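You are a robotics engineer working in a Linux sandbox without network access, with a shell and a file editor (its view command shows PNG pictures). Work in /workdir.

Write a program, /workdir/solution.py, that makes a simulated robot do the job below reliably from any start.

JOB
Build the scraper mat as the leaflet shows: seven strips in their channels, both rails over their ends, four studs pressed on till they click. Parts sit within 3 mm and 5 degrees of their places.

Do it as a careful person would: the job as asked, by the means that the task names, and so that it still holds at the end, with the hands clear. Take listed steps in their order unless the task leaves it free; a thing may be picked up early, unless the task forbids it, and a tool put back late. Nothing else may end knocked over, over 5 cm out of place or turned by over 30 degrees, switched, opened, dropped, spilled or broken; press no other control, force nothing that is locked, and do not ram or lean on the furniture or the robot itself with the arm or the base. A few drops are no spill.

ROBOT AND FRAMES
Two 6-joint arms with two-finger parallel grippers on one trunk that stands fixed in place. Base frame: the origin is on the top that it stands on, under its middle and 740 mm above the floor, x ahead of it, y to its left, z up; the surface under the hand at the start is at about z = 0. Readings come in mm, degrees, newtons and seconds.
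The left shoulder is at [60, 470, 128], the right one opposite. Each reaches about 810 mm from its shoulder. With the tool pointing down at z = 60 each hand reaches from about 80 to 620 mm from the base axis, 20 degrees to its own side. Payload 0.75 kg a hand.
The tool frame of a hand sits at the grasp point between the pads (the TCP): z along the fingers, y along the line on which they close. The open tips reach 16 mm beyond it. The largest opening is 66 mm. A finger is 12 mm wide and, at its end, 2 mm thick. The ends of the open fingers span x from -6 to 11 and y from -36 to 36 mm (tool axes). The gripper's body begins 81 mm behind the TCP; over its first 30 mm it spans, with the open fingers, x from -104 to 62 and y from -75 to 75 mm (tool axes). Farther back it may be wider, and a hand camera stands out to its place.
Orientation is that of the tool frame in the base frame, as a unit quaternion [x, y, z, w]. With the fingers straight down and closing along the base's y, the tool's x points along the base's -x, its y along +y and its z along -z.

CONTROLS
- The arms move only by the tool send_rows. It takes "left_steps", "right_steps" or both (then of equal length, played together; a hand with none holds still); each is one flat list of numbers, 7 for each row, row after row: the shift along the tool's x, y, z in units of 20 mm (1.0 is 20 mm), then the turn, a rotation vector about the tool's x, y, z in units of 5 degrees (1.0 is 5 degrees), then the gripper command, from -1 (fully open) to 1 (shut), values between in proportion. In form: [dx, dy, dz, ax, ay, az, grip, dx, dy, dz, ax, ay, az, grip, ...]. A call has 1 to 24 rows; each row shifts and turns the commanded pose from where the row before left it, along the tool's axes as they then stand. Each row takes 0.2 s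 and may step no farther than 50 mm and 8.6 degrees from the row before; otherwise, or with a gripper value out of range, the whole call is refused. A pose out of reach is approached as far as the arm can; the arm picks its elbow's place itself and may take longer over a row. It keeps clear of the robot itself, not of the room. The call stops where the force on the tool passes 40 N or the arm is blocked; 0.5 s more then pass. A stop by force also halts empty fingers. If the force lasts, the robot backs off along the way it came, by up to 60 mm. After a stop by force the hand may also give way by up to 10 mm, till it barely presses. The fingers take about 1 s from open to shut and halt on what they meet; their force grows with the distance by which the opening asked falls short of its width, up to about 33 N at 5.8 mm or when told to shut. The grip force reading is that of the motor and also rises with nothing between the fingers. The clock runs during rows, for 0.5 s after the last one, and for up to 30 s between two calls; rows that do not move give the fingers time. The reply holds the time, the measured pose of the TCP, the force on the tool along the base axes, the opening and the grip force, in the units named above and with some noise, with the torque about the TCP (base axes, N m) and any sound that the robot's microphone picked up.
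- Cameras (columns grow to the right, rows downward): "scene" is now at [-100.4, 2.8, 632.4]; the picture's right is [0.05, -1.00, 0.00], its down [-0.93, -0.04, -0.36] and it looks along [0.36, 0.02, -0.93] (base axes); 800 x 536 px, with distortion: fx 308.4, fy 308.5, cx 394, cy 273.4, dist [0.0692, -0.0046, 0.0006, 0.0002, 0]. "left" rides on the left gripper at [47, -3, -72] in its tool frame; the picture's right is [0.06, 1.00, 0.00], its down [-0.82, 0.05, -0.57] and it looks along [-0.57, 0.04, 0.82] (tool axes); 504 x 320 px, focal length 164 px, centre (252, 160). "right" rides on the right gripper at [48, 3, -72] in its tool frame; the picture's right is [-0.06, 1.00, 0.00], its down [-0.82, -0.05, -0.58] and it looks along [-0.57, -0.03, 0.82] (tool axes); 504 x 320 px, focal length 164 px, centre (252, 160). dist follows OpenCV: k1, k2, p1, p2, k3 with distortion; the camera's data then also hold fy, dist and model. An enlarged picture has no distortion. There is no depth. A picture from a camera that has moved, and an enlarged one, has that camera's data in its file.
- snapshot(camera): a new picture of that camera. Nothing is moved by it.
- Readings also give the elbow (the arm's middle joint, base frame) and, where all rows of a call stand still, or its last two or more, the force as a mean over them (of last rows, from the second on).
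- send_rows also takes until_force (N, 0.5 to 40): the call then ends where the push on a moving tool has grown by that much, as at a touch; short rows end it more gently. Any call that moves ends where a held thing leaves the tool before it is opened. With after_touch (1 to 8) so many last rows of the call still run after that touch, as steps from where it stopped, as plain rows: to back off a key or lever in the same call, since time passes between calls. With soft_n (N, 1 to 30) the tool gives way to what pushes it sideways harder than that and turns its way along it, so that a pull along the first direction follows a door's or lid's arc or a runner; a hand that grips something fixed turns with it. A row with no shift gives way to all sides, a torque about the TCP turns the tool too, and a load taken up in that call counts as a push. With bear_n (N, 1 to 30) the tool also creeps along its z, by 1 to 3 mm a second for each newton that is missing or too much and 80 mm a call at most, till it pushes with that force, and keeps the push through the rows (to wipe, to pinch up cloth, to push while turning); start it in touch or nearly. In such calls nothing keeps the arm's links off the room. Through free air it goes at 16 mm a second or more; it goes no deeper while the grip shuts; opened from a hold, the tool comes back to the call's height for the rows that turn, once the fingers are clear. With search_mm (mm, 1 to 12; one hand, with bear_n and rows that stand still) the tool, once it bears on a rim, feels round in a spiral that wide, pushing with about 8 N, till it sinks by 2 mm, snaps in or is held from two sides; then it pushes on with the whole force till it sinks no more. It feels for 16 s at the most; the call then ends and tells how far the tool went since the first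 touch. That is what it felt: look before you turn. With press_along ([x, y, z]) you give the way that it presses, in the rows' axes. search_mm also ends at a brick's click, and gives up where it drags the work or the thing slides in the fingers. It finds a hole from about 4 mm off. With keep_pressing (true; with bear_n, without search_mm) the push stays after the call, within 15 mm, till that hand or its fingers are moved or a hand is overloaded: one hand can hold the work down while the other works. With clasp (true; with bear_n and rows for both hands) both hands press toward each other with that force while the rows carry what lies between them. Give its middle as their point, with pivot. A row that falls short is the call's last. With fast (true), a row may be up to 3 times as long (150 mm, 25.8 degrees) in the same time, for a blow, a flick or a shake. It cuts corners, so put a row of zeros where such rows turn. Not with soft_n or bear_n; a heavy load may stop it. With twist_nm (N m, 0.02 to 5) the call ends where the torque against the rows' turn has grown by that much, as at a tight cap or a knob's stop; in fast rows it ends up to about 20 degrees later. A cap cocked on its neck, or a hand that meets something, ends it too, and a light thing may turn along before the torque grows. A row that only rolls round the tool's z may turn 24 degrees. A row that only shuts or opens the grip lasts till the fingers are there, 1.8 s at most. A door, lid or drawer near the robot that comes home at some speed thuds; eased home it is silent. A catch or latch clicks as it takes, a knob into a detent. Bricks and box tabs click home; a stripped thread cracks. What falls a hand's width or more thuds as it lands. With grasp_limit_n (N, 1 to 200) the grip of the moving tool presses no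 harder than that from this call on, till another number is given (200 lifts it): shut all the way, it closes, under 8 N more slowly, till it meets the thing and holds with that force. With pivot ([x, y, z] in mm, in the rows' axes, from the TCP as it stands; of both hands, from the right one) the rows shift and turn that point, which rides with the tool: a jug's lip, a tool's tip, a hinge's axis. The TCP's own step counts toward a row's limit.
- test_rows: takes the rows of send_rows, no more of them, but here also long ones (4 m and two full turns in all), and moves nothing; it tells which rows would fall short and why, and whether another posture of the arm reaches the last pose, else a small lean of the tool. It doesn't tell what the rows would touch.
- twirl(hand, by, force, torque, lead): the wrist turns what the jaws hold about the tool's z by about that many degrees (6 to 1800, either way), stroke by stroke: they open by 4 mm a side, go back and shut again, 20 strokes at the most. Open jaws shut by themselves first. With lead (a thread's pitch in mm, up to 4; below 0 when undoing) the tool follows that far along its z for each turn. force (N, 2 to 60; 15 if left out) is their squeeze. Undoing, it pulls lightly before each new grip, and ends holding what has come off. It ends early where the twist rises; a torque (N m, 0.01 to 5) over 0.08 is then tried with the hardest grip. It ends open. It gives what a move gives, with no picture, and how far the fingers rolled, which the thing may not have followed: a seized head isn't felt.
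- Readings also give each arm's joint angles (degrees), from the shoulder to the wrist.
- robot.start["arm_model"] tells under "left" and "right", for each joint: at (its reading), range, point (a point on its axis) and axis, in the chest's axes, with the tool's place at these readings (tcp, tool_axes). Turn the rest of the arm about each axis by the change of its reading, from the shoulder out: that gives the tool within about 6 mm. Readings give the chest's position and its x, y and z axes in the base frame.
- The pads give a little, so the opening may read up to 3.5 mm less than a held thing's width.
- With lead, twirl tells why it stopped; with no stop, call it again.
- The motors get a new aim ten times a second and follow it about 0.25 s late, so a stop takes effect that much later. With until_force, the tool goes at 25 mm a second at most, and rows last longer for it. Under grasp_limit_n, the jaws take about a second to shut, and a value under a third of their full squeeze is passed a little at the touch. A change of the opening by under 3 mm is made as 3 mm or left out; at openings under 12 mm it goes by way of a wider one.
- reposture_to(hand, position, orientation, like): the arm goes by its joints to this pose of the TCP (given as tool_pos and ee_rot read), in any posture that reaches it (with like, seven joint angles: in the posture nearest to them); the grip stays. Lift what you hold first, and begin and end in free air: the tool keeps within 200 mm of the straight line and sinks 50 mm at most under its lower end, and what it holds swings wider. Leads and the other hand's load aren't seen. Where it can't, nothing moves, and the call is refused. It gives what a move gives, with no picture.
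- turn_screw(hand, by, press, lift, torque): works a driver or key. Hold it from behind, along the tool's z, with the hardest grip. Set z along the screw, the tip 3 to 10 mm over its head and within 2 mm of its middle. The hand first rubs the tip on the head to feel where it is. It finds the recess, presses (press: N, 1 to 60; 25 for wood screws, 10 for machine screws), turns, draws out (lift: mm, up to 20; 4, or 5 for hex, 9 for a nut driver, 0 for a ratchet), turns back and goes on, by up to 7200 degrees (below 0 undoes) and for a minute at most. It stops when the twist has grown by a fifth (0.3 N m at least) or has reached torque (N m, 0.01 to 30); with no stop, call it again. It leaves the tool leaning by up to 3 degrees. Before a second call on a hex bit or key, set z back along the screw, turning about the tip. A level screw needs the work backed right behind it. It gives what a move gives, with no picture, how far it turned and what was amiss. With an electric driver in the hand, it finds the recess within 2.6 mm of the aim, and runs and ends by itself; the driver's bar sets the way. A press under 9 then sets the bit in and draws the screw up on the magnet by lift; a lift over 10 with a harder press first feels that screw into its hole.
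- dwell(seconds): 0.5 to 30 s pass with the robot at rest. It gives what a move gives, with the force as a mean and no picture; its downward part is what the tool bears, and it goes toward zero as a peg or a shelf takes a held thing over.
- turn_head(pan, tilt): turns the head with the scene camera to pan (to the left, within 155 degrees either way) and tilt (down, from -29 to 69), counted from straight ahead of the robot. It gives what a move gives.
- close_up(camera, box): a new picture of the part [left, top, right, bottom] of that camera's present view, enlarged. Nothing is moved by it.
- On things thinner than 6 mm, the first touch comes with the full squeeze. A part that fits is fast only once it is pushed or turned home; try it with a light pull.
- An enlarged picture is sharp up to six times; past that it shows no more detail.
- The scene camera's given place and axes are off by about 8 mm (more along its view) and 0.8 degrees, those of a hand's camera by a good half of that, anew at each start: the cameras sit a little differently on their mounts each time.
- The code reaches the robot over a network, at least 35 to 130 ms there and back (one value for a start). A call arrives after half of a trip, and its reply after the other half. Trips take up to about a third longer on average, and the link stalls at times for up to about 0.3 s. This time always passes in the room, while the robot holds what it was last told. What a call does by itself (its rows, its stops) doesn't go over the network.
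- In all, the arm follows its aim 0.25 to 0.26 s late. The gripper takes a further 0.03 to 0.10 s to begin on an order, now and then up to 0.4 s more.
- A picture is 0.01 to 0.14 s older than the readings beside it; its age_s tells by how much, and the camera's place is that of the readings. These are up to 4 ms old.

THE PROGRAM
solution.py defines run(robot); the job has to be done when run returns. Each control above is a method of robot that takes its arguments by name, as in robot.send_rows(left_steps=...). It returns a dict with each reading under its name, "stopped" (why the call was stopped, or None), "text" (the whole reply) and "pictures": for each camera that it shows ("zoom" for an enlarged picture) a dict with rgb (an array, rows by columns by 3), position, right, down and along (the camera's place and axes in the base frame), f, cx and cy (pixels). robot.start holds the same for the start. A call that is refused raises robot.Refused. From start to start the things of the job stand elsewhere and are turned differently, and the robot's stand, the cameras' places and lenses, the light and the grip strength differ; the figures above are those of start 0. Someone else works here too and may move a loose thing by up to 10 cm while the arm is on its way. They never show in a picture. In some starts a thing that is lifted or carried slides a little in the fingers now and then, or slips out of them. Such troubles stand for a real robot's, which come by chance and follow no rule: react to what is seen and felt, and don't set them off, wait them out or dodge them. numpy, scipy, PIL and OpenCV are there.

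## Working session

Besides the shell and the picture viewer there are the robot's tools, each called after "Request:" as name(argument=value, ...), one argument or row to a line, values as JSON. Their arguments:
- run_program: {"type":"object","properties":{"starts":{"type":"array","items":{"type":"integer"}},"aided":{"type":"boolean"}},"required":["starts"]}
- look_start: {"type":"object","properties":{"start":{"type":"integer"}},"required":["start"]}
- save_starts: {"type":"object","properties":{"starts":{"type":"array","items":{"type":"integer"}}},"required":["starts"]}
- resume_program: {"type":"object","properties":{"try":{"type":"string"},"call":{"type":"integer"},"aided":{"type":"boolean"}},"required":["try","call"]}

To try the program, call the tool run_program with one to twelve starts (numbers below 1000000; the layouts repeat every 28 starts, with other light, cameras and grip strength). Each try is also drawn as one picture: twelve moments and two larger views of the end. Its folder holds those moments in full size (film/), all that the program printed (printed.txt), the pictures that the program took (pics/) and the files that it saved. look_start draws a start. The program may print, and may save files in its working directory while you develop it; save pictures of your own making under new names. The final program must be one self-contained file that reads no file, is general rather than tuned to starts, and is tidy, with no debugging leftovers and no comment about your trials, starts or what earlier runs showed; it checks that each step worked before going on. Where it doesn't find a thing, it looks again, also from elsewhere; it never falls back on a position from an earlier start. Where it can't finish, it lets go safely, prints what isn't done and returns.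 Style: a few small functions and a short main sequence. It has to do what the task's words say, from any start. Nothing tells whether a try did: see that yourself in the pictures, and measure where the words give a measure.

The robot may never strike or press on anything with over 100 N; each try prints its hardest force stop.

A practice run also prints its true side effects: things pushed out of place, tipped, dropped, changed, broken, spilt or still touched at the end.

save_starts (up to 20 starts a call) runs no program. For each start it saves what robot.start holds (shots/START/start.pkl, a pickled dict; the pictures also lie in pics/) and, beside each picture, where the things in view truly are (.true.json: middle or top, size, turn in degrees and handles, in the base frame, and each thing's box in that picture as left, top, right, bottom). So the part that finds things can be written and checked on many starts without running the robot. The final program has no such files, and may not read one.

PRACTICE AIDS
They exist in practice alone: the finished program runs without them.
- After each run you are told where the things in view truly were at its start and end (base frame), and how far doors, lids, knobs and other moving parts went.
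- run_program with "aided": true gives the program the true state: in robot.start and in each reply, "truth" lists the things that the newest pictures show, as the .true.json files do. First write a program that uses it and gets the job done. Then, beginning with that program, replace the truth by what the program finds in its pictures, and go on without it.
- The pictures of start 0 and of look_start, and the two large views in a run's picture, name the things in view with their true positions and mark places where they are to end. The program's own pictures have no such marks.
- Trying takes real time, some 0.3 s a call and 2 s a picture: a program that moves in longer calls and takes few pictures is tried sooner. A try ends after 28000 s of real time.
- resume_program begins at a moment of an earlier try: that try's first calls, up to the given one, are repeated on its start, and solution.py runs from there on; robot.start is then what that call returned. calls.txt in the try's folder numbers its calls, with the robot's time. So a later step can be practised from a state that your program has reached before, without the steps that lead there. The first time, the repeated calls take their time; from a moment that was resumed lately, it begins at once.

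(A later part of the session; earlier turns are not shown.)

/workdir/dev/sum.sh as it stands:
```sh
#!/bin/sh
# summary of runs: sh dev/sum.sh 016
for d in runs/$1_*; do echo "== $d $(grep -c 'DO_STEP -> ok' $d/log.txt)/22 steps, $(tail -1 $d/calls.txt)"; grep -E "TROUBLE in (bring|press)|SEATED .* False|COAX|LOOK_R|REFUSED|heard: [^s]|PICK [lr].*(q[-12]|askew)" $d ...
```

```bash
cd /workdir; cat src/d_plan.py
```

```text
# ---------------------------------------------------------------- planning

RELAY = 5.0         # the cost of laying a part down on the way
FULL_SPAN = 590     # from shoulder to wrist, with some bend left
SPOTS = np.array([pose(x, y, rz=turn) for x in range(110, 480, 20) for y in range(-520, 521, 20)
                  for turn in range(0, 180, 30)])


@dataclass
class Carry:
    """An arm takes a thing from where it lies to a goal."""
    cost: float
    arm: Arm = None
    thing: Thing = None
    hold: np.ndarray = None         # the hand's pose in the thing's frame
    approach: np.ndarray = None     # and before it grips, when it may tilt to keep off a wall
    goal: np.ndarray = None


@cache
def grasps(kind):
    """Ways to hold a part, the plainest first: their cost, the hand's pose about the middle, and the approach."""
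    tilts = (0, 8, -8, 15, -15, 30, -30) if kind in STRIPS else (0,)
    shifts = (0,) if kind == "stud" else (0, 18, -18)
    tips = {"rail": -0.5, "stud": -1}.get(kind, 1)
    options = [(2 * (lean / 22) ** 2 + (tilt / 8) ** 2 + (x / 8) ** 2 + 3 * shallow,
                *(pose(x, 0, tips + shallow * SIZES[kind][2] / 4, rx=roll) @ pose(ry=lean) @ DOWN for roll in (0, tilt)))
               for lean, tilt, x, shallow in product((0, 12, -12, 24, -24, 34, -34, 44), tilts, shifts, (0, 1))]
    return sorted(options, key=lambda option: option[0])


def ways_round(thing):
    """The turns about the vertical after which the thing can be taken alike."""
    step = 180 if thing.kind != "stud" else 90 if thing.quarters() else 30
    return np.array([pose(rz=turn) for turn in range(0, 360, step)])


def width(kind, hold):
    return SIZES[kind][2 if abs(hold[2, 1]) > 0.7 else 1]


def finger_room(hand, opening, things):
    backs = [(x * (5 + 0.37 * h), y * (opening / 2 + 1.4 + 0.43 * h), -h)
             for x, y, h in product((1, -1), (1, -1), (0, 10, 20))]
    return clearance(apply(hand, backs), things).min(-1)


def cheapest(carries):
    return min(carries, key=lambda carry: carry.cost)


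class Planner:
    """Chooses the arm, the grasp and the goal of a carry. In later attempts a whim makes it try other ones."""

    def __init__(self, arms, things, attempt):
        self.arms, self.things = arms, things
        self.whim, self.chance = max(0, attempt - 1), np.random.default_rng(attempt)

    def easiest(self, arm, hands, opening, things, costs=0, limit=np.inf):
        """Of these poses of the hand, the cost and the number of the least awkward one to come down to."""
        span = norm(apply(RAISED @ hands, [(0, 0, -216)])[:, 0] - arm.shoulder, axis=1)
        if span.min() > FULL_SPAN:
            return np.inf, 0
        body = apply(hands, BODY)
        room = np.minimum(clearance(body, things), body[..., 2] + 3).min(1)
        lacks = np.maximum(0, [(span - 540) / 25, (30 - room) / 10, (3 - finger_room(hands, opening, things)) / 4])
        costs = costs + np.square(lacks).sum(0) + self.whim * self.chance.random(len(hands))
        costs[(span > FULL_SPAN) | (room < 8)] = np.inf
        best = np.inf, 0
        for i in np.argsort(costs)[:40]:
            if costs[i] < min(best[0], limit):
                best = min(best, (costs[i] + arm.strain(hands[i]), i))
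        return best

    def carry(self, thing, goals, costs=0, without=None):
        """The best carry of the thing to one of these poses, which have these costs."""
        others = [other for other in self.things if other not in (thing, without)]
        best, frames = Carry(np.inf), thing.stance() @ ways_round(thing)
        for (cost, grasp, approach), arm in product(grasps(thing.kind), self.arms):
            if cost > 0.7 * best.cost:
                break
            for turned in frames:
                opening = width(thing.kind, turned @ grasp) + 10
                hand = thing.pose @ turned @ approach
                taking = cost + self.easiest(arm, hand[None], opening, others, limit=best.cost - cost)[0]
                if taking < best.cost:
                    placing, i = self.easiest(arm, goals @ turned @ grasp, opening, others, costs, best.cost - taking)
                    best = cheapest([best, Carry(taking + placing, arm, thing, turned @ grasp, turned @ approach, goals[i])])
        return best

    def free_spots(self, thing):
        """The places on the table where the thing has room, and how much."""
        length, breadth, _ = SIZES[thing.kind]
        axis = np.linspace((breadth - length, 0, 6), (length - breadth, 0, 6), 11) / 2
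        room = clearance(apply(SPOTS, axis), [other for other in self.things if other is not thing]).min(1) - breadth / 2
        return SPOTS[room > 10], room[room > 10]

    def righting(self, thing):
        """Lays a toppled part down so far turned that it tips back by a quarter turn; failing that, just as it is."""
        spots, room = (values[::7] for values in self.free_spots(thing))
        spots, room = np.vstack([spots, spots @ pose(rz=180)]), np.r_[room, room]
        costs = norm(spots[:, :2, 3] - thing.pose[:2, 3], axis=1) / 150 + (np.maximum(0, 40 - room) / 12) ** 2
        tipped = pose(z=11, ry=70) if thing.kind == "stud" else pose(z=19, rx=48 * np.sign(thing.quarters()))
        turns = ways_round(thing) if abs(thing.quarters()) == 2 else [pose()]
        carry = cheapest(self.carry(thing, spots @ tipped @ turn @ inv(thing.stance()), costs) for turn in turns)
        if carry.cost > 5 * RELAY:
            plain = self.carry(thing, spots @ pose(z=11) @ inv(thing.stance()), costs + 4 * RELAY)
            carry = cheapest([carry, plain])
        return carry

    def relays(self, thing, goals):
        """Carries to spots between the arms from where the goals are easier to reach, at the cost of both legs."""
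        spots, room = self.free_spots(thing)
        chosen = []
        for spot in spots[np.argsort(norm(spots[:, :2, 3] - (130, 0), axis=1) / 10 - np.minimum(room, 35))]:
            if len(chosen) < 3 and all(norm(spot[:2, 3] - other[:2, 3]) > 50 for other in chosen):
                chosen.append(spot)
                first = self.carry(thing, spot @ ways_round(thing))
                first.cost = max(first.cost, self.carry(Thing(thing.kind, spot), goals, without=thing).cost) + RELAY
                yield first

    def next_carry(self, parts, place):
        """The best carry of one of these parts toward the place."""
        if parts[0].quarters():
            carries = [self.righting(parts[0])]
        else:
            goals = place @ ways_round(parts[0])
            carries = [self.carry(part, goals) for part in parts]
            if cheapest(carries).cost > RELAY:
                carries += [carry for part in parts for carry in self.relays(part, goals)]
        if cheapest(carries).cost == np.inf:
            raise Trouble("no arm reaches it")
        return cheapest(carries)
```

```bash
cd /workdir; cat src/e_job.py; cat dev/hook.py
```

```text
# ---------------------------------------------------------------- the job

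COUNTS = {"leaflet": 1, "green": 1, "red": 2, "brush": 2, "grey": 2, "rail": 2, "stud": 4}
ATTEMPTS = 14
PECKS = [pose(x, y) for x, y in ((0, 0), (0, 0), (1, 0), (-0.5, 0.9), (-0.5, -0.9))]


@dataclass(eq=False)
class Step:
    """A part and its place on the bed."""
    kind: str
    place: np.ndarray
    clicked: bool = False
    coaxed: int = 0


def layers():
    """The leaflet's steps: the strips from the middle outward, the rails, the studs."""
    return ([Step(STRIPS[abs(k)], pose(0, PITCH * k, CHANNEL_FLOOR)) for k in (0, 1, -1, 2, -2, 3, -3)],
            [Step("rail", pose(x, 0, BED_TOP, rz=90)) for x in (PIN_X, -PIN_X)],
            [Step("stud", pose(x, y, RAIL_TOP + 1)) for x, y in PINS])


class Scene:
    """What is known of the table."""

    def __init__(self, robot):
        self.head, self.stand = Head(robot), Thing("robot", pose())
        self.fitted, self.loose = {}, []
        self.handled = self.before = None       # the part last taken, and the table before this step
        for pan, tilt in ((0, 60), (0, 50), (20, 60), (-20, 60)):
            self.head.turn(pan, tilt)
            self.bed = self.head.find_bed()
            if self.bed:
                return
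        raise Trouble("the bed isn't to be seen")

    @property
    def mat(self):
        return [self.bed, *self.fitted.values()]

    @property
    def things(self):
        return self.mat + self.loose + [self.stand]

    def marks(self, arm):
        """What the hand can take its bearings from."""
        return self.mat + [t for t in self.loose if t.kind in SIZES and t is not arm.held and not t.askew_in]

    def put_bed(self, place):
        self.bed.pose = place
        for step, part in self.fitted.items():
            part.pose = place @ step.place

    def follow_bed(self, arm=None, within=2):
        """The bed isn't fixed: finds it again near its place. Gives the picture, and whether that shows it."""
        view, seen = self.head.close_up(self.bed), Thing("bed", self.bed.pose)
        view.solids = arm.solids() if arm else []
        shown = refit(seen, [view], self.things, sliding(seen, within), 20 * within).mean() > 0.6
        if shown:
            self.put_bed(seen.pose)
        return view, shown

    def view_bed(self):
        """A picture of the bed, wherever it now is."""
        view, shown = self.follow_bed()
        for place in [] if shown else [self.bed.pose] + candidates(self.head.view(), "bed", []):
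            if not shown:
                self.put_bed(place)
                view, shown = self.follow_bed(within=8)[0], self.follow_bed()[1]
        if not shown:
            raise Trouble("the bed isn't to be seen")
        return view

    def shows_in_place(self, step):
        """Whether the step's part sits in its place; it then belongs to the mat."""
        self.fitted.pop(step, None)
        self.loose = [thing for thing in self.loose if thing is not self.handled and not thing.askew_in]
        view, part = self.view_bed(), Thing(step.kind, self.bed.pose @ step.place)
        if lies_there(part, view, self.things, 2.5):
            self.fitted[step], self.handled, self.before = part, None, None
        return step in self.fitted

    def missing(self, kind):
        return COUNTS[kind] - sum(thing.kind == kind for thing in self.things)

    def find(self, kind, view, closer, before=None):
        if self.missing(kind):
            places = candidates(view, kind, self.things, before)
            if before and self.handled:
                places.insert(1, level(self.handled.pose))
            self.loose += search(places, closer, kind, self.missing(kind), self.things)

    def survey(self, wanted):
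        """Checks where the loose things lie, and searches for the missing ones."""
        whole = self.head.view()
        self.before = self.before or whole
        self.loose = [thing for thing in self.loose if lies_there(thing, whole, self.things, 3)]
        for kind in COUNTS:
            if kind != wanted or not self.handled:
                self.find(kind, whole, self.head.close_up)
        self.find(wanted, whole, self.head.close_up, self.before)


def park(scene, arms):
    for arm in arms:
        if not arm.parked():
            arm.travel(arm.home, scene.things)


def look_round(scene, arms, kind):
    """Searches from elsewhere: with each hand's camera, and past the arms while they stand differently."""
    missing = scene.missing(kind)
    for arm in arms:
        side = np.sign(arm.shoulder[1])
        for x, y, turn in ((340, 150, -20), (420, 430, 10), (260, 620, 60), (190, 230, -100)):
            hand = pose(x, side * y, 130, rz=side * turn) @ DOWN
            if scene.missing(kind) == missing and clearance(apply(hand, BODY), scene.things).min() > 25:
                arm.travel(hand, scene.things)
                scene.find(kind, scene.head.view(), scene.head.close_up, scene.before)
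                with suppress(Trouble):
                    view = arm.look(scene.marks(arm), scene.things)
                    scene.find(kind, view, lambda thing: view, view)
        park(scene, arms)


def aim_at(scene, arm, thing):
    """Finds the hand's place, and that of the thing under it."""
    views = [arm.look(scene.marks(arm) + [thing] * bool(thing.askew_in), scene.things)]
    spread = tumbling(thing, 3) if thing.askew_in else sliding(thing, 2)
    if refit(thing, views + [thing.askew_in] * bool(thing.askew_in), scene.things, spread)[1] < 0.5:
        raise Trouble("it is no longer there")


def pick(scene, carry):
    arm, thing, approach = carry.arm, carry.thing, carry.approach
    scene.handled, between = thing, width(thing.kind, carry.hold)
    room = finger_room(thing.pose @ approach, between + 11, [other for other in scene.things if other is not thing])
    arm.opening = between + 11 + np.clip(room - 4, 0, 10)
    arm.travel(pose(z=62) @ thing.pose @ approach, scene.things)
    aim_at(scene, arm, thing)
    arm.reach(pose(z=9) @ thing.pose @ approach @ pose(z=-8), 2.5)
    aim_at(scene, arm, thing)
    arm.reach(thing.pose @ approach, 1.5, 5)
    arm.take(thing, carry.hold, between)


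def put_down(scene, arm, spot):
    arm.travel(RAISED @ spot @ inv(arm.grip), scene.things)
    with suppress(Trouble):
        arm.watch_part(arm.look(scene.marks(arm), scene.things), scene.head.close_up(arm.held), scene.things)
    arm.reach(pose(z=8) @ spot @ inv(arm.grip), 3, 10)
    arm.move(pose(z=-2) @ spot @ inv(arm.grip), step=4)
    arm.let_go()


def sight(scene, arm, bed_hidden=False):
    """Measures afresh where the bed, the hand and the part in it are."""
    above, _ = scene.follow_bed(arm)
    arm.watch_part(arm.view() if bed_hidden else arm.look(scene.mat, scene.things), above, scene.things)


def lay_strip(scene, arm, place, turn):
    """Sets one corner into the channel, slides it home against the walls and lays the strip flat."""
    side = np.sign(arm.shoulder[1])

    def at(end, wall, depth, pitch, roll):
        corner = pose(115.8 - end, side * (12.6 - wall), BED_TOP - CHANNEL_FLOOR - depth)
        tilted = corner @ pose(ry=pitch) @ pose(rx=-side * roll) @ pose(-115, -side * 12, 0)
        return scene.bed.pose @ place @ tilted @ turn @ inv(arm.grip)

    arm.reach(at(6, 5, -10, 3, 12), 2, 10)
    sight(scene, arm)
    arm.reach(at(6, 5, -6, 3, 12), 1.2)
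    for stage in ((6, 5, 7.5, 3, 12), (-3, 5, 8, 3, 12), (-3, 5, 7, 0, 12), (-2, -2.5, 7, 0, 12), (-1, -1.5, 8, 0, 0)):
        arm.move(at(*stage), step=4)


def thread_on(scene, arm, place, turn):
    """Lowers a rail or a stud over the pins; where it comes to stand on them, lifts it and aims again."""
    def at(height, shift=pose()):
        return pose(z=height - place[2, 3]) @ scene.bed.pose @ place @ shift @ turn @ inv(arm.grip)

    for shift in PECKS:
        arm.reach(at(PIN_TOP + 10), 2, 6)
        for within in (1, 0.8):
            sight(scene, arm, arm.held.kind == "rail")
            arm.reach(at(PIN_TOP + 3, shift), within)
        arm.move(at(PIN_TOP - 3, shift), step=2)
        arm.move(at(18, shift), step=3)
        if arm.held.pose[2, 3] < 23.2 and norm((arm.held.pose - scene.bed.pose @ place)[:2, 3]) < 2.7:
            return
    raise Trouble("it doesn't go over the pins")


def fit(scene, carry, step):
    """Carries a part to its place on the bed and fits it there."""
    arm, turn = carry.arm, inv(scene.bed.pose @ step.place) @ carry.goal
    inward = 0.4 * (scene.bed.pose[:2, 3] - carry.goal[:2, 3]) * (step.kind == "rail")      # for a good view
    arm.travel(pose(*inward) @ RAISED @ carry.goal @ inv(arm.grip), scene.things)
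    sight(scene, arm)
    arm.clicked = False
    (lay_strip if step.kind in STRIPS else thread_on)(scene, arm, step.place, turn)
    arm.let_go()
    step.clicked = arm.clicked


def press(scene, planner, step):
    """Presses a stud with the shut fingertips, harder and harder, till it clicks."""
    stud = scene.fitted[step]
    carry = planner.next_carry([stud], stud.pose)
    arm, hand = carry.arm, carry.goal @ carry.hold
    corner = 4 * hand[:2, 2] / max(0.2, norm(hand[:2, 2]))      # leaning tips touch with a corner
    tips = pose(*(stud.pose - hand)[:2, 3] + corner, PIN_TOP + 7 - hand[2, 3]) @ hand
    arm.opening, arm.clicked = 0, False
    arm.travel(pose(z=40) @ tips, scene.things)
    for height in (14, 6):
        arm.look(scene.mat, scene.things)
        arm.reach(pose(z=height) @ tips, height / 6, 10)
    try:
        arm.move(pose(z=-5) @ tips, step=2)
        base = arm.joints
        for newtons in range(10, 44, 3):
            if not arm.clicked:
                arm.push(base, newtons)
        arm.push(base, 0)
    finally:
        step.clicked = arm.clicked
    arm.rise()


def raised_end(rail, place):
    """Where one end of a rail still stands on its pin while the other has gone down, if it does."""
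    ends = [place @ pose(x) for x in (PIN_Y, -PIN_Y)]
    holes = apply(rail.pose, [(PIN_Y, 0, 0), (-PIN_Y, 0, 0)])
    low, high = sorted(((holes[norm(holes - end[:3, 3], axis=1).argmin()] - end[:3, 3], end) for end in ends),
                       key=lambda pair: pair[0][2])
    if low[0][2] < 8 and norm(low[0][:2]) < 5 and norm(high[0][:2]) < 8:
        return high[1]


def coax_rail(scene, planner, rail, end):
    """Rocks the raised end of a rail between the open fingers, till it drops over its pin."""
    raised = Thing("rail", pose(z=PIN_TOP - BED_TOP - 1) @ end)
    carry = planner.carry(raised, raised.pose[None], without=rail)
    if not carry.arm:
        raise Trouble("no arm reaches it")
    arm, cage = carry.arm, raised.pose @ carry.hold
    arm.opening, scene.handled = 44, rail
    arm.travel(RAISED @ cage, scene.things)
    arm.look(scene.mat + [rail], scene.things)
    arm.reach(cage, 1.5, 5)
    arm.move(*[cage @ pose(y=y) for y in (10, -10, 0)], step=1.5)
    arm.rise()


def bring(scene, arms, step, attempt):
    """Brings a part one move nearer to its place; one that has fallen comes first."""
    scene.survey(step.kind)
    if scene.missing(step.kind) and (scene.handled or not any(t.kind == step.kind for t in scene.loose)):
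        look_round(scene, arms, step.kind)
    parts = [thing for thing in scene.loose if thing.kind == step.kind]
    parts = [part for part in parts if part.askew_in or part.quarters()][:1] or parts
    if not parts:
        raise Trouble("it isn't to be found")
    planner, place = Planner(arms, scene.things, attempt), scene.bed.pose @ step.place
    end = raised_end(parts[0], place) if step.kind == "rail" else None
    if end is not None and step.coaxed < 2:
        step.coaxed += 1
        return coax_rail(scene, planner, parts[0], end)
    carry, step.coaxed = planner.next_carry(parts, place), 0
    pick(scene, carry)
    if norm(carry.goal[:3, 3] - place[:3, 3]) < 1:
        fit(scene, carry, step)
    else:
        put_down(scene, carry.arm, carry.goal)


def recover(scene, arm):
    """After a mishap: lifts the hand, and lays a part that it still holds back where it came from."""
    for _ in range(3):
        with suppress(Trouble):
            arm.withdraw()
            if arm.held and arm.gap > 3:
                put_down(scene, arm, arm.source)
            break
    arm.held = None


def do_step(scene, arms, step):
    """Goes on with a step till the scene camera shows it done, and a stud has been heard to click."""
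    for attempt in range(ATTEMPTS):
        try:
            park(scene, arms)
            if step.kind == "stud" and step.clicked:
                scene.fitted[step] = Thing("stud", scene.bed.pose @ step.place)
                return
            if not scene.shows_in_place(step):
                bring(scene, arms, step, attempt)
            elif step.kind == "stud":
                press(scene, Planner(arms, scene.things, attempt), step)
            else:
                return
        except Trouble as trouble:
            print(f"{step.kind}: {trouble}")
            for arm in arms:
                if not arm.parked():
                    recover(scene, arm)
    park(scene, arms)
    raise Trouble("it doesn't go into its place")


def run(robot):
    arms = [Arm(robot, side) for side in ("left", "right")]
    strips, rails, studs = layers()
    left = strips + strips + rails + rails + studs      # a second round checks each layer before it is covered
    try:
        for arm in arms:
            arm.find_fingers()
        scene = Scene(robot)
        while left:
            do_step(scene, arms, left[0])
            left.pop(0)
    except Trouble as trouble:
        print(f"Not done ({trouble}):", ", ".join(step.kind for step in dict.fromkeys(left)))


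# ======================= development only
import pickle,time as _t,json as _j
np.set_printoptions(precision=1,suppress=True,linewidth=220)
LOG=[];NPIC=[0];CALL=[0]
def say(*a):
    with open('log.txt','a') as f: print(f'[{CALL[0]}]',*a,file=f)
class Rec:
    def __init__(s,robot): s.robot=robot;s.start=robot.start;s.Refused=robot.Refused
    def __getattr__(s,n):
        def f(**k):
            try: r=getattr(s.robot,n)(**k)
            except Exception as e: say('REFUSED',n,e);raise
            CALL[0]+=1
            if r.get('stopped'): say('STOPPED',r['stopped'])
            for l in r.get('text','').split('\n'):
                if l.strip() and 'joints allow' not in l and 'stops so far' not in l and not l.startswith(('left_','right_','clock','chest','head pan')) and n in('send_rows','dwell','reposture_to'): say('TEXT',l[:300])
            return r
        return f
_vi=View.__init__
def _v(s,*a,**k): _vi(s,*a,**k);s.call=CALL[0]
View.__init__=_v
def trace(name,show,after=None):
    f=globals()[name]
    def g(*a,**k):
        say(name.upper(),*show(*a))
        try: r=f(*a,**k)
        except Trouble as t: say('TROUBLE in',name,t);raise
        if after: say(name.upper(),'->',*after(r,*a))
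        return r
    globals()[name]=g
def onbed(sc,t): return six(inv(sc.bed.pose)@t.pose)
def tt(t): return (t.kind,six(t.pose@t.stance()),'q%d'%t.quarters(),'askew' if t.askew_in else '')
trace('pick',lambda sc,c:(c.arm.side,*tt(c.thing),'cost %.1f'%c.cost,'hold',six(inv(c.thing.stance())@c.approach@DOWN),'goal',six(c.goal)),lambda r,sc,c:(six(c.hold@c.arm.grip),))
trace('sight',lambda *a:(),lambda r,sc,arm,*a:(onbed(sc,arm.held),'grip',six(DOWN@arm.grip)))
trace('put_down',lambda sc,arm,spot:(six(spot),))
trace('lay_strip',lambda *a:(),lambda r,sc,arm,*a:(onbed(sc,arm.held),))
trace('thread_on',lambda *a:(),lambda r,sc,arm,*a:(onbed(sc,arm.held),))
trace('press',lambda *a:(),lambda r,sc,p,st:(st.clicked,))
trace('coax_rail',lambda sc,arms,rail,end:(onbed(sc,rail),end[:3,3]))
trace('recover',lambda *a:())
trace('look_round',lambda *a:(a[2],))
trace('bring',lambda sc,arms,st,n:(st.kind,n))
trace('do_step',lambda sc,arms,st:(st.kind,st.place[:2,3]),lambda *a:('ok',))
_ff=Arm.find_fingers
def _f(s):
    m=s.mount;r=_ff(s);say('FINGERS',s.side,r,six(m@inv(s.mount)));return r
Arm.find_fingers=_f
_push=Arm.push
def _p(s,base,n):
    try: _push(s,base,n)
    finally: say('PUSH',n,np.array(s.readings[s.side+'_force']),s.hand()[:3,3],'CLICK'*s.clicked)
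Arm.push=_p
_sip=Scene.shows_in_place
def _si(s,step):
    h=s.handled;r=_sip(s,step);say('SEATED' if h or r else 'empty',step.kind,r);return r
Scene.shows_in_place=_si
_send=Arm.send
def _s(s,rows,**k):
    try: _send(s,rows,**k)
    finally:
        LOG.append(dict(side=s.side,call=CALL[0],plan=s.plan,q=s.joints,cmd=s.plan-s.sag+s.slack*PLAY,slack=s.slack,F=s.readings[s.side+'_force'],M=s.readings[s.side+'_torque'],rates=s.tool(s.joints,True),hand=s.hand(),held=s.held and s.held.kind))
        d=s.hand()@inv(s.hand(s.plan))
        say(' ',s.side[0],len(rows),'at',s.hand()[:3,3],'off',s.hand()[:3,3]-s.hand(s.plan)[:3,3],six(d)[3:],'dq',np.array2string(s.joints-s.plan,precision=2),'F',np.array(s.readings[s.side+'_force']),'gap',s.gap,s.readings[s.side+'_gripper_force'],'t',s.readings['clock'])
Arm.send=_s
_learn=Arm.learn
def _l(s,view,edges,pivot,rates,tries):
    h=s.hand();g=s.grip;m=_learn(s,view,edges,pivot,rates,tries)
    say('  learn',s.side[0],tries,'match %.2f %.2f'%tuple(m),len(edges),'shift',s.hand()[:3,3]-h[:3,3],np.array2string(six(s.hand()@inv(h))[3:],precision=2),'' if not s.held else six(inv(g)@s.grip))
    return m
Arm.learn=_l
EV=[]
def th(ts): return [(t.kind,t.pose.copy()) for t in ts]
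def state(s): return dict(side=s.side,q=s.joints,gap=s.gap,mount=s.mount,error=s.error.copy(),doubt=s.doubt.copy(),grip=s.grip,held=s.held and th([s.held])[0],call=CALL[0])
_look=Arm.look
def _lk(s,marks,others):
    EV.append(dict(state(s),what='look',marks=th(marks),others=th([t for t in others if t not in marks and t is not s.held])));return _look(s,marks,others)
Arm.look=_lk
_watch=Arm.watch_part
def _w(s,view,above,others):
    EV.append(dict(state(s),what='watch',above=above.pose,others=th([t for t in others if t is not s.held])));return _watch(s,view,above,others)
Arm.watch_part=_w
_refit=refit;QUIET=[0]
def refit(thing,views,others,spread,tries=40):
    T=thing.pose;m=_refit(thing,views,others,spread,tries)
    if QUIET[0]: return m
    say('  refit',thing.kind,'match %.2f %.2f'%tuple(m),'moved',np.array2string(six(inv(T)@thing.pose),precision=2),'at',six(thing.pose))
    EV.append(dict(what='refit',call=CALL[0],kind=thing.kind,pose=T,views=[(v.call,v.pose,v.solids) for v in views],others=th([t for t in others if t is not thing]),spread=spread,tries=tries))
    return m
_rec=recognise
def recognise(view,kind,place,known):
    QUIET[0]=1;r=_rec(view,kind,place,known);QUIET[0]=0
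    say('  recognise',kind,six(place)[[0,1,5]],'-> %.1f %.2f'%r[:2],*(tt(r[2]) if r[2] else ()))
    EV.append(dict(what='recognise',call=CALL[0],kind=kind,place=place,view=(view.call,view.pose,view.solids),others=th(known),found=r[2] and r[2].pose))
    return r
_cand=candidates
def candidates(view,kind,known,before=None):
    r=_cand(view,kind,known,before)
    EV.append(dict(what='candidates',call=CALL[0],kind=kind,view=(view.call,view.pose,view.solids),before=before and (before.call,before.pose),others=th(known),found=r))
    return r
_run=run
def run(robot):
    try: _run(Rec(robot))
    finally: pickle.dump(LOG,open('log.pkl','wb'));pickle.dump(EV,open('ev.pkl','wb'))
```

```bash
cd /workdir; sh dev/sum.sh 018; ls runs/018_start113; grep -n "STOPPED" runs/018_start113/log.txt | head; cat dev/rp.py
```

```text
== runs/018_start111 22/22 steps, 571 680.6 s send_rows
[98] TROUBLE in bring stopped in row 5 (right hand): the held thing left the tool; the commanded pose is now the measured one
[102] SEATED red False
[109] TROUBLE in bring it is no longer there
[113] SEATED red False
[187] SEATED brush False
[361] SEATED stud False
[412] TROUBLE in press stopped in row 3 (left hand): the force on the tool passed its limit at 40 N (the readings are from af
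== runs/018_start112 22/22 steps, 604 766.4 s send_rows
[96] TROUBLE in bring it is no longer there
[100] SEATED red False
[319] PICK right stud [ 451.6 -170.1    9.7    0.     0.   -15.2] q1  cost 6.5 hold [  0.    0.   -1.  -37.4   0.  176.1] goa
[338] SEATED stud False
[340] PICK right stud [ 423.7 -193.1    4.9   -0.    -0.     0.6] q2  cost 4.9 hold [  0.    0.   -1.  -18.8  18.8  88.6] goa
[361] SEATED stud False
[363] PICK right stud [ 402.5 -222.9    9.6   -0.     0.   179.8] q1  cost 7.4 hold [  0.   -0.   -1.  -37.4   0.  176.1] goa
[379] SEATED stud False
[399] SEATED stud False
[461] SEATED stud False
== runs/018_start113 14/22 steps, 292 323.4 s send_rows
[160] SEATED brush False
[292] TROUBLE in bring stopped in row 10 (left hand): the force on the tool passed its limit at 40 N (the readings are from a
[292] REFUSED send_rows row 1 steps farther than a row can; nothing moved
[292] REFUSED send_rows row 1 steps farther than a row can; nothing moved
[292] REFUSED send_rows row 1 steps farther than a row can; nothing moved
[292] REFUSED send_rows row 1 steps farther than a row can; nothing moved
[292] REFUSED send_rows row 1 steps farther than a row can; nothing moved
[292] REFUSED send_rows row 1 steps farther than a row can; nothing moved
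[292] REFUSED send_rows row 1 steps farther than a row can; nothing moved
[292] REFUSED send_rows row 1 steps farther than a row can; nothing moved
[292] REFUSED send_rows row 1 steps farther than a row can; nothing moved
[292] REFUSED send_rows row 1 steps farther than a row can; nothing moved
[292] REFUSED send_rows row 1 steps farther than a row can; nothing moved
[292] REFUSED send_rows row 1 steps farther than a row can; nothing moved
[292] REFUSED send_rows row 1 steps farther than a row can; nothing moved
[292] REFUSED send_rows row 1 steps farther than a row can; nothing moved
[292] REFUSED send_rows row 1 steps farther than a row can; nothing moved
[292] REFUSED send_rows row 1 steps farther than a row can; nothing moved
[292] REFUSED send_rows row 1 steps farther than a row can; nothing moved
[292] REFUSED send_rows row 1 steps farther than a row can; nothing moved
[292] REFUSED send_rows row 1 steps farther than a row can; nothing moved
[292] REFUSED send_rows row 1 steps farther than a row can; nothing moved
[292] REFUSED send_rows row 1 steps farther than a row can; nothing moved
[292] REFUSED send_rows row 1 steps farther than a row can; nothing moved
[292] REFUSED send_rows row 1 steps farther than a row can; nothing moved
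[292] REFUSED send_rows row 1 steps farther than a row can; nothing moved
[292] REFUSED send_rows row 1 steps farther than a row can; nothing moved
[292] REFUSED send_rows row 1 steps farther than a row can; nothing moved
[292] REFUSED send_rows row 1 steps farther than a row can; nothing moved
[292] REFUSED send_rows row 1 steps farther than a row can; nothing moved
[292] REFUSED send_rows row 1 steps farther than a row can; nothing moved
[292] REFUSED send_rows row 1 steps farther than a row can; nothing moved
[292] REFUSED send_rows row 1 steps farther than a row can; nothing moved
[292] REFUSED send_rows row 1 steps farther than a row can; nothing moved
[292] REFUSED send_rows row 1 steps farther than a row can; nothing moved
[292] REFUSED send_rows row 1 steps farther than a row can; nothing moved
[292] REFUSED send_rows row 1 steps farther than a row can; nothing moved
[292] REFUSED send_rows row 1 steps farther than a row can; nothing moved
[292] REFUSED send_rows row 1 steps farther than a row can; nothing moved
[292] REFUSED send_rows row 1 steps farther than a row can; nothing moved
[292] REFUSED send_rows row 1 steps farther than a row can; nothing moved
[292] REFUSED send_rows row 1 steps farther than a row can; nothing moved
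[292] REFUSED send_rows row 1 steps farther than a row can; nothing moved
[292] REFUSED send_rows row 1 steps farther than a row can; nothing moved
[292] REFUSED send_rows row 1 steps farther than a row can; nothing moved
[292] REFUSED send_rows row 1 steps farther than a row can; nothing moved
[292] REFUSED send_rows row 1 steps farther than a row can; nothing moved
[292] REFUSED send_rows row 1 steps farther than a row can; nothing moved
[292] REFUSED send_rows row 1 steps farther than a row can; nothing moved
[292] REFUSED send_rows row 1 steps farther than a row can; nothing moved
[292] REFUSED send_rows row 1 steps farther than a row can; nothing moved
[292] REFUSED send_rows row 1 steps farther than a row can; nothing moved
[292] REFUSED send_rows row 1 steps farther than a row can; nothing moved
[292] REFUSED send_rows row 1 steps farther than a row can; nothing moved
[292] REFUSED send_rows row 1 steps farther than a row can; nothing moved
[292] REFUSED send_rows row 1 steps farther than a row can; nothing moved
[292] REFUSED send_rows row 1 steps farther than a row can; nothing moved
[292] REFUSED send_rows row 1 steps farther than a row can; nothing moved
== runs/018_start118 22/22 steps, 928 1256.1 s send_rows
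[52] SEATED green False
[132] SEATED red False
[146] TROUBLE in bring stopped in row 10 (left hand): the held thing left the tool; the commanded pose is now the measured on
[150] SEATED red False
[152] PICK left red [162.8   1.1  10.1   0.    0.  -64.5] q2  cost 4.8 hold [0. 0. 1. 0. 0. 0.] goal [ 174.1 -112.9   26.4  1
[170] SEATED red False
[172] PICK right red [ 169.8 -123.9   10.1    0.     0.   -28.6] q-2  cost 5.6 hold [  0.   0.   1.   0.   0. 180.] goal [ 19
[194] SEATED red False
[196] PICK right red [ 183.3 -166.7   10.1   -0.     0.    30. ] q-2  cost 4.6 hold [0. 0. 1. 0. 0. 0.] goal [ 190.  -228.2  
[214] SEATED red False
[216] PICK right red [ 189.3 -208.8   10.1   -0.     0.     0. ] q-2  cost 5.5 hold [0. 0. 1. 8. 0. 0.] goal [ 185.9 -172.9  
[233] SEATED red False
[235] PICK right red [ 195.4 -192.    10.1   -0.     0.    29.5] q-2  cost 6.7 hold [0. 0. 1. 8. 0. 0.] goal [ 201.8 -220.   
[255] SEATED red False
[259] PICK right red [ 223.5 -219.8   10.1    0.     0.   -90.8] q2  cost 6.5 hold [  0.    0.    1.    0.   12.6 179.6] goal
[275] SEATED red False
[277] PICK right red [ 185.1 -173.    12.    -0.     0.    29.7] q-1  cost 7.1 hold [0. 0. 1. 0. 0. 0.] goal [ 163.6 -163.7  
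[296] SEATED red False
[311] TROUBLE in bring stopped in row 5 (right hand): the held thing left the tool; the commanded pose is now the measured on
[316] SEATED red False
[338] SEATED red False
[533] TROUBLE in bring stopped in row 5 (right hand): the held thing left the tool; the commanded pose is now the measured on
[537] SEATED rail False
[646] SEATED stud False
[742] TROUBLE in press stopped in row 3 (right hand): the force on the tool passed its limit at 40 N (the readings are from a
[797] SEATED stud False
[799] PICK right stud [226.2 -36.6  33.5  17.   40.6 -43.2] q1 askew cost 4.9 hold [  0.   -0.   -1.  -37.4   0.  176.1] goal
[808] TROUBLE in bring the grasp has missed
[813] SEATED stud False
[815] PICK left stud [204.4 -51.9   4.9  -0.   -0.    0.4] q2  cost 6.2 hold [  0.    0.   -1.  -37.4   0.  176.1] goal [ 207
[837] SEATED stud False
[839] PICK right stud [ 207.6 -193.4    9.6   -0.     0.   119.2] q1  cost 6.6 hold [  0.   -0.   -1.  -37.4   0.  176.1] goa
[857] SEATED stud False
[867] TROUBLE in bring stopped in row 6 (right hand): the held thing left the tool; the commanded pose is now the measured on
[871] SEATED stud False
== runs/018_start121 22/22 steps, 641 740.6 s send_rows
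[70] TROUBLE in bring it is no longer there
[74] SEATED red False
[180] SEATED brush False
[249] TROUBLE in bring stopped in row 1 (right hand): the held thing left the tool; the commanded pose is now the measured on
[253] SEATED grey False
[393] SEATED stud False
[579] TROUBLE in press stopped in row 3 (right hand): the force on the tool passed its limit at 40 N (the readings are from a
== runs/018_start122 22/22 steps, 666 784.9 s send_rows
[51] SEATED green False
[135] SEATED red False
[177] TROUBLE in bring stopped in row 5 (left hand): the held thing left the tool; the commanded pose is now the measured one
[181] SEATED brush False
[563] REFUSED send_rows row 3 steps farther than a row can; nothing moved
[563] TROUBLE in bring refused: row 3 steps farther than a row can; nothing moved
[575] SEATED stud False
[586] REFUSED send_rows row 3 steps farther than a row can; nothing moved
[586] TROUBLE in bring refused: row 3 steps farther than a row can; nothing moved
[600] SEATED stud False
[602] PICK right stud [ 578.3 -152.2    9.6   -0.    -0.   -12. ] q1  cost 27.8 hold [  0.    0.   -1.   26.6  26.6 -87.1] go
[611] TROUBLE in bring the grasp has missed
[615] SEATED stud False
calls.txt
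ev.pkl
film
film.png
log.pkl
log.txt
pics
printed.txt
solution.py
594:[292] STOPPED stopped in row 10 (left hand): the force on the tool passed its limit at 40 N (the readings are from after the stop); the commanded pose is now the measured one
import sys;sys.path.insert(0,'/workdir/dev')
from dbg import *
exec(''.join(open(f'/workdir/src/{n}.py').read() for n in('a_geom','b_find','c_arm')))
COL=[(255,0,255),(0,255,255),(255,80,0),(255,80,0),(255,0,0),(0,255,0),(0,0,255),(0,160,255)]
def draw(view,edges,k=1,text=''):
    im=cv2.resize((255*(view.rgb[:,:,::-1]/255.)**.7).astype(np.uint8),None,fx=k,fy=k,interpolation=cv2.INTER_CUBIC)
    if len(edges):
        r,n=probe(view,edges,np.eye(4),5);ok=abs(n[:,10])<1.5
        for (u,v),o in zip(view.project(edges[:,:3]),ok): cv2.circle(im,(int(((u+.5)*k-.5)*16),int(((v+.5)*k-.5)*16)),10 if k==1 else 16,(0,255,0) if o else (255,0,255),-1,cv2.LINE_AA,4)
    cv2.putText(im,text,(5,im.shape[0]-8),0,.6,(0,255,255));return im
def pic(run,n):
    calls=[int(l.split()[0]) for l in open(run+'/calls.txt') if 'close_up' in l or 'snapshot' in l]
    files=sorted((f for f in glob.glob(f'{run}/pics/*.png') if '/000_' not in f),key=lambda f:int(os.path.basename(f).split('_')[0]))
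    return View(load_pic(files[calls.index(n)]))
def things(l): return [Thing(*t[:2]) for t in l]
class R: pass
def arm_at(run,ev):
    s=int(run.split('start')[1].strip('/'))%28
    r=R();r.start=pickle.load(open(f'/workdir/shots/{s}/start.pkl','rb'));a=Arm(r,ev['side'])
    a.readings=dict(a.readings);q=np.zeros(7);q[JOINTS]=ev['q'];a.readings[a.side+'_joint angles']=q;a.readings[a.side+'_finger_gap']=ev['gap']
    a.mount,a.error,a.doubt,a.grip=ev['mount'],ev['error'].copy(),ev['doubt'].copy(),ev['grip'];a.held=ev["held"] and Thing(*ev["held"][:2])
    return a
def events(run): return pickle.load(open(run+'/ev.pkl','rb'))
def show_look(run,call,k=2):
    ev=[e for e in events(run) if e['what']=='look' and e['call']==call-1][0];a=arm_at(run,ev);v=pic(run,call);a.view=lambda:a.attach(v)
    marks=things(ev['marks']);others=marks+things(ev['others'])+([a.held] if a.held else [])
    try: a.look(marks,others)
    except Trouble: pass
    return draw(v,v.edges(marks,others),k,f'look {call}')
def show_bed(run,call,k=1):
    ev=[e for e in events(run) if e['what']=='watch' and e['call']==call+1][0];a=arm_at(run,ev);v=pic(run,call);v.pose=ev['above'];v.solids=a.solids()
    ts=things(ev['others']);mat=[t for t in ts if t.pose[2,3]>1 or t.kind=='bed']
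    return draw(v,v.edges(mat,ts+[a.held]),k,f'bed {call}')
def show_refit(run,call,kind,k=1,n=0,which=0,crop=True):
    ev=[e for e in events(run) if e['what']=='refit' and e['kind']==kind and e['call']==call][n]
    vs=[]
    for c,p,s in ev['views']: v=pic(run,c);v.pose=p;v.solids=s;vs.append(v)
    t=Thing(kind,ev['pose']);others=things(ev['others']);m=refit(t,vs,others,ev['spread'],ev['tries'])
    v=vs[which];e=v.edges([t],others);im=draw(v,e,k)
    if crop and len(e):
        uv=v.project(e[:,:3])*k;a=np.maximum(uv.min(0)-40*k,0).astype(int);b=(uv.max(0)+40*k).astype(int);im=im[a[1]:b[1],a[0]:b[0]].copy()
    cv2.putText(im,f'{run[-3:]} {call} %.2f %.2f'%tuple(m),(5,18),0,.6,(0,255,255));return im
```

```bash
cd /workdir; sed -n 560,600p runs/018_start113/log.txt | cut -c1-230; tail -8 runs/018_start113/calls.txt; cat runs/018_start113/printed.txt | head -20
```

```text
[267]   l 1 at [445.   21.8  35. ] off [0.7 0.1 2.7] [-0.  -0.2  0. ] dq [ 0.01 -0.15 -0.21 -0.16  0.16  0.06] F [-17.1  19.7  -2.5] gap 31.3 33.5 t 302.0
[268]   l 1 at [442.6  21.1  30.8] off [-1.7 -0.6 -1.5] [-0.   0.2  0. ] dq [ 0.11 -0.25  0.79  0.14 -0.44  0.06] F [-7.6  7.3  0.4] gap 31.3 33.3 t 302.8
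[269]   l 1 at [445.1  21.   33.7] off [ 0.8 -0.7  1.4] [-0.2  0.1 -0. ] dq [-0.09  0.45 -1.11  0.24  0.56 -0.04] F [-18.5  18.6  -3. ] gap 31.3 33.4 t 303.5
[270]   l 1 at [445.6  22.1  33.9] off [1.3 0.4 1.6] [ 0.2 -0.2  0.1] dq [ 0.01  0.45 -1.21 -0.36  0.76  0.16] F [-3.1  3.1 -7. ] gap 31.3 33.2 t 304.3
[270] SIGHT
[271]   refit bed match 1.00 1.00 moved [-0.01  0.   -0.    0.   -0.    0.  ] at [336.4  21.3  -0.    0.    0.   -0.1]
[272]   learn l 100 match 1.00 1.00 120 shift [ 0. -0. -0.] [ 0.    0.01 -0.  ] [ 0.  -0.1  0.1  0.  -0.4  0. ]
[272]   learn l 100 match 1.00 1.00 137 shift [ 0.1  0.1 -0.3] [ 0.03  0.01 -0.01] [ 0.2  0.  -0.   0.   0.  -0. ]
[272] SIGHT -> [109.4   0.3  31.3   0.1  -0.3 -89.9] grip [ 0.4  0.1 -2.4  0.  11.6  0.2]
[273]   l 1 at [442.9  23.1  29.7] off [-1.4  1.2 -2.6] [ 0.4  0.2 -0.2] dq [ 0.04 -0.23  0.91 -0.04 -0.24 -0.22] F [ 3.4 -3.   2.8] gap 31.3 32.9 t 305.3
[274]   l 1 at [444.7  21.1  32.1] off [ 0.3 -0.8 -0.2] [-0.1 -0.1 -0.1] dq [ 0.04  0.17 -0.29 -0.04 -0.04 -0.02] F [-9.5 10.5 -1.1] gap 31.3 33.2 t 306.3
[275]   l 1 at [443.5  23.4  28.8] off [-0.8  1.5 -3.5] [0.2 0.6 0. ] dq [-0.16  0.07  0.51  0.36 -0.04 -0.12] F [ 0.7 -1.5 -7.4] gap 31.3 32.7 t 307.1
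[276]   l 1 at [446.1  21.2  37. ] off [ 1.7 -0.7  4.7] [-0.5 -0.5  0.1] dq [-0.06 -0.33 -0.19 -0.04 -0.14 -0.02] F [-0.6  0.9 -7.4] gap 31.3 32.9 t 307.8
[277]   l 1 at [443.9  22.6  30.8] off [-0.5  0.7 -1.5] [0.2 0.  0.2] dq [ 0.04 -0.23  0.71 -0.14 -0.34  0.18] F [-4.5  5.7  0.4] gap 31.3 32.5 t 308.6
[278]   l 3 at [443.5  22.5  26.6] off [-0.9  0.5  0.3] [0.4 0.3 0.1] dq [ 0.04  0.47 -1.04 -0.06  1.    0.26] F [-6.8  8.1  2.6] gap 31.3 32.4 t 309.8
[279]   l 2 at [445.9  21.5  28. ] off [ 1.6 -0.4  7.7] [-0.3 -0.4 -0. ] dq [-0.06 -0.12 -1.19 -0.08  0.83  0.03] F [-7.6 10.1 -5.7] gap 31.3 33.0 t 311.1
[280]   l 4 at [444.9  22.4  35.2] off [ 0.6  0.5 -4.1] [ 0.1  0.  -0.1] dq [-0.06  0.15  0.47 -0.03 -0.47 -0.25] F [-14.1  15.8  -4.1] gap 31.3 33.4 t 312.5
[281]   l 1 at [443.2  19.5  46.4] off [-1.2 -2.4  7.1] [-0.3 -0.3 -0.1] dq [ 0.24  0.25 -1.83 -0.03  1.13  0.25] F [ 17.6 -18.6  -1.5] gap 31.3 32.8 t 313.6
[282]   l 2 at [443.8  22.1  39.9] off [-0.6  0.2  0.6] [-0.2 -0.2  0.1] dq [ 0.04 -1.05  1.97 -0.03 -1.17 -0.05] F [ 17.  -20.5  -0.8] gap 31.3 33.1 t 314.5
[282] SIGHT
[283]   refit bed match 1.00 0.99 moved [ 0.01 -0.01 -0.    0.   -0.   -0.  ] at [336.4  21.3  -0.    0.    0.   -0.1]
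[284]   learn l 100 match 1.00 0.99 121 shift [0. 0. 0.] [ 0.02 -0.   -0.01] [ 0.4 -0.   0.  -0.  -2.3 -0. ]
[284]   learn l 100 match 1.00 0.96 139 shift [0.5 0.  0.3] [-0.05 -0.07  0.03] [ 0.1  0.  -0.   0.1 -0.   0. ]
[284] SIGHT -> [108.   -0.2  37.9  -1.7  -2.2 -89.9] grip [ 0.9  0.  -2.5  0.1  9.3  0.2]
[285]   l 3 at [444.3  24.1  28.7] off [ 0.4  1.1 -3.5] [0.2 0.2 0.2] dq [-0.12 -2.03  4.76  0.03 -2.44 -0.16] F [-6.9  8.4 -1.4] gap 31.3 33.1 t 315.9
[286]   l 1 at [444.1  22.7  28.4] off [-0.3  0.4 -4. ] [0.  0.1 0.3] dq [-0.01 -2.87  6.54  0.01 -3.56 -0.1 ] F [ 8.7 -9.4  5. ] gap 31.3 32.6 t 316.7
[287]   l 2 at [439.5  25.6  29. ] off [-4.3  2.6 -3.2] [0.2 0.5 0.5] dq [ 0.08 -6.59 13.76  0.13 -6.7  -0.15] F [-1.4  1.9 -1.1] gap 31.3 33.3 t 317.8
[288]   l 3 at [431.5  37.9  28.8] off [-12.   14.5  -3.3] [-0.3 -0.3  1. ] dq [ -0.02 -18.03  36.29  -0.09 -18.64  -1.  ] F [ 15.8 -18.    5.7] gap 31.3 32.5 t 319.0
[289]   l 6 at [396.   79.5  28.8] off [-47.8  56.5  -3.4] [-0.8 -1.1  2.3] dq [ -0.02 -29.29  56.62   0.04 -28.77  -0.76] F [ 11.7 -12.9  10.5] gap 31.3 32.8 t 320.8
[289] SIGHT
[290]   refit bed match 1.00 1.00 moved [-0.76  0.78 -0.    0.    0.    0.17] at [335.7  22.   -0.    0.    0.    0. ]
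[291]   learn l 100 match 1.00 0.98 121 shift [-0.1 -0.2 -0.1] [-0.02  0.02 -0.  ] [-0.3  0.   0.5  0.   0.5  0. ]
[291]   learn l 100 match 1.00 1.00 123 shift [0.3 0.2 0. ] [ 0.09 -0.04 -0.1 ] [ 0.3 -0.   0.2 -0.1  0.2 -0. ]
[291] SIGHT -> [ 60.7  56.2  26.9   0.8  -0.9 -87.9] grip [ 0.9  0.  -1.9 -0.  10.   0.3]
[292] STOPPED stopped in row 10 (left hand): the force on the tool passed its limit at 40 N (the readings are from after the stop); the commanded pose is now the measured one
[292] TEXT stopped in row 10 (left hand): the force on the tool passed its limit at 40 N (the readings are from after the stop); the commanded pose is now the measured one
[292]   l 10 at [342.7 140.8  30.3] off [0. 0. 0.] [-0.  0.  0.] dq [0. 0. 0. 0. 0. 0.] F [-7.9  6.9 -1.8] gap 31.6 33.1 t 323.4
[292] TROUBLE in thread_on stopped in row 10 (left hand): the force on the tool passed its limit at 40 N (the readings are from after the stop); the commanded pose is now the measured one
[292] TROUBLE in bring stopped in row 10 (left hand): the force on the tool passed its limit at 40 N (the readings are from after the stop); the commanded pose is now the measured one
[292] RECOVER
[292] REFUSED send_rows row 1 steps farther than a row can; nothing moved
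285 315.9 s send_rows
286 316.7 s send_rows
287 317.8 s send_rows
288 319.0 s send_rows
289 320.8 s send_rows
290 320.9 s close_up
291 320.9 s close_up
292 323.4 s send_rows
rail: stopped in row 10 (left hand): the force on the tool passed its limit at 40 N (the readings are from after the stop); the commanded pose is now the measured one
rail: refused: row 1 steps farther than a row can; nothing moved
rail: refused: row 1 steps farther than a row can; nothing moved
rail: refused: row 1 steps farther than a row can; nothing moved
rail: refused: row 1 steps farther than a row can; nothing moved
rail: refused: row 1 steps farther than a row can; nothing moved
rail: refused: row 1 steps farther than a row can; nothing moved
rail: refused: row 1 steps farther than a row can; nothing moved
rail: refused: row 1 steps farther than a row can; nothing moved
rail: refused: row 1 steps farther than a row can; nothing moved
rail: refused: row 1 steps farther than a row can; nothing moved
rail: refused: row 1 steps farther than a row can; nothing moved
rail: refused: row 1 steps farther than a row can; nothing moved
rail: refused: row 1 steps farther than a row can; nothing moved
Not done (refused: row 1 steps farther than a row can; nothing moved): rail, rail, stud, stud, stud, stud
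```

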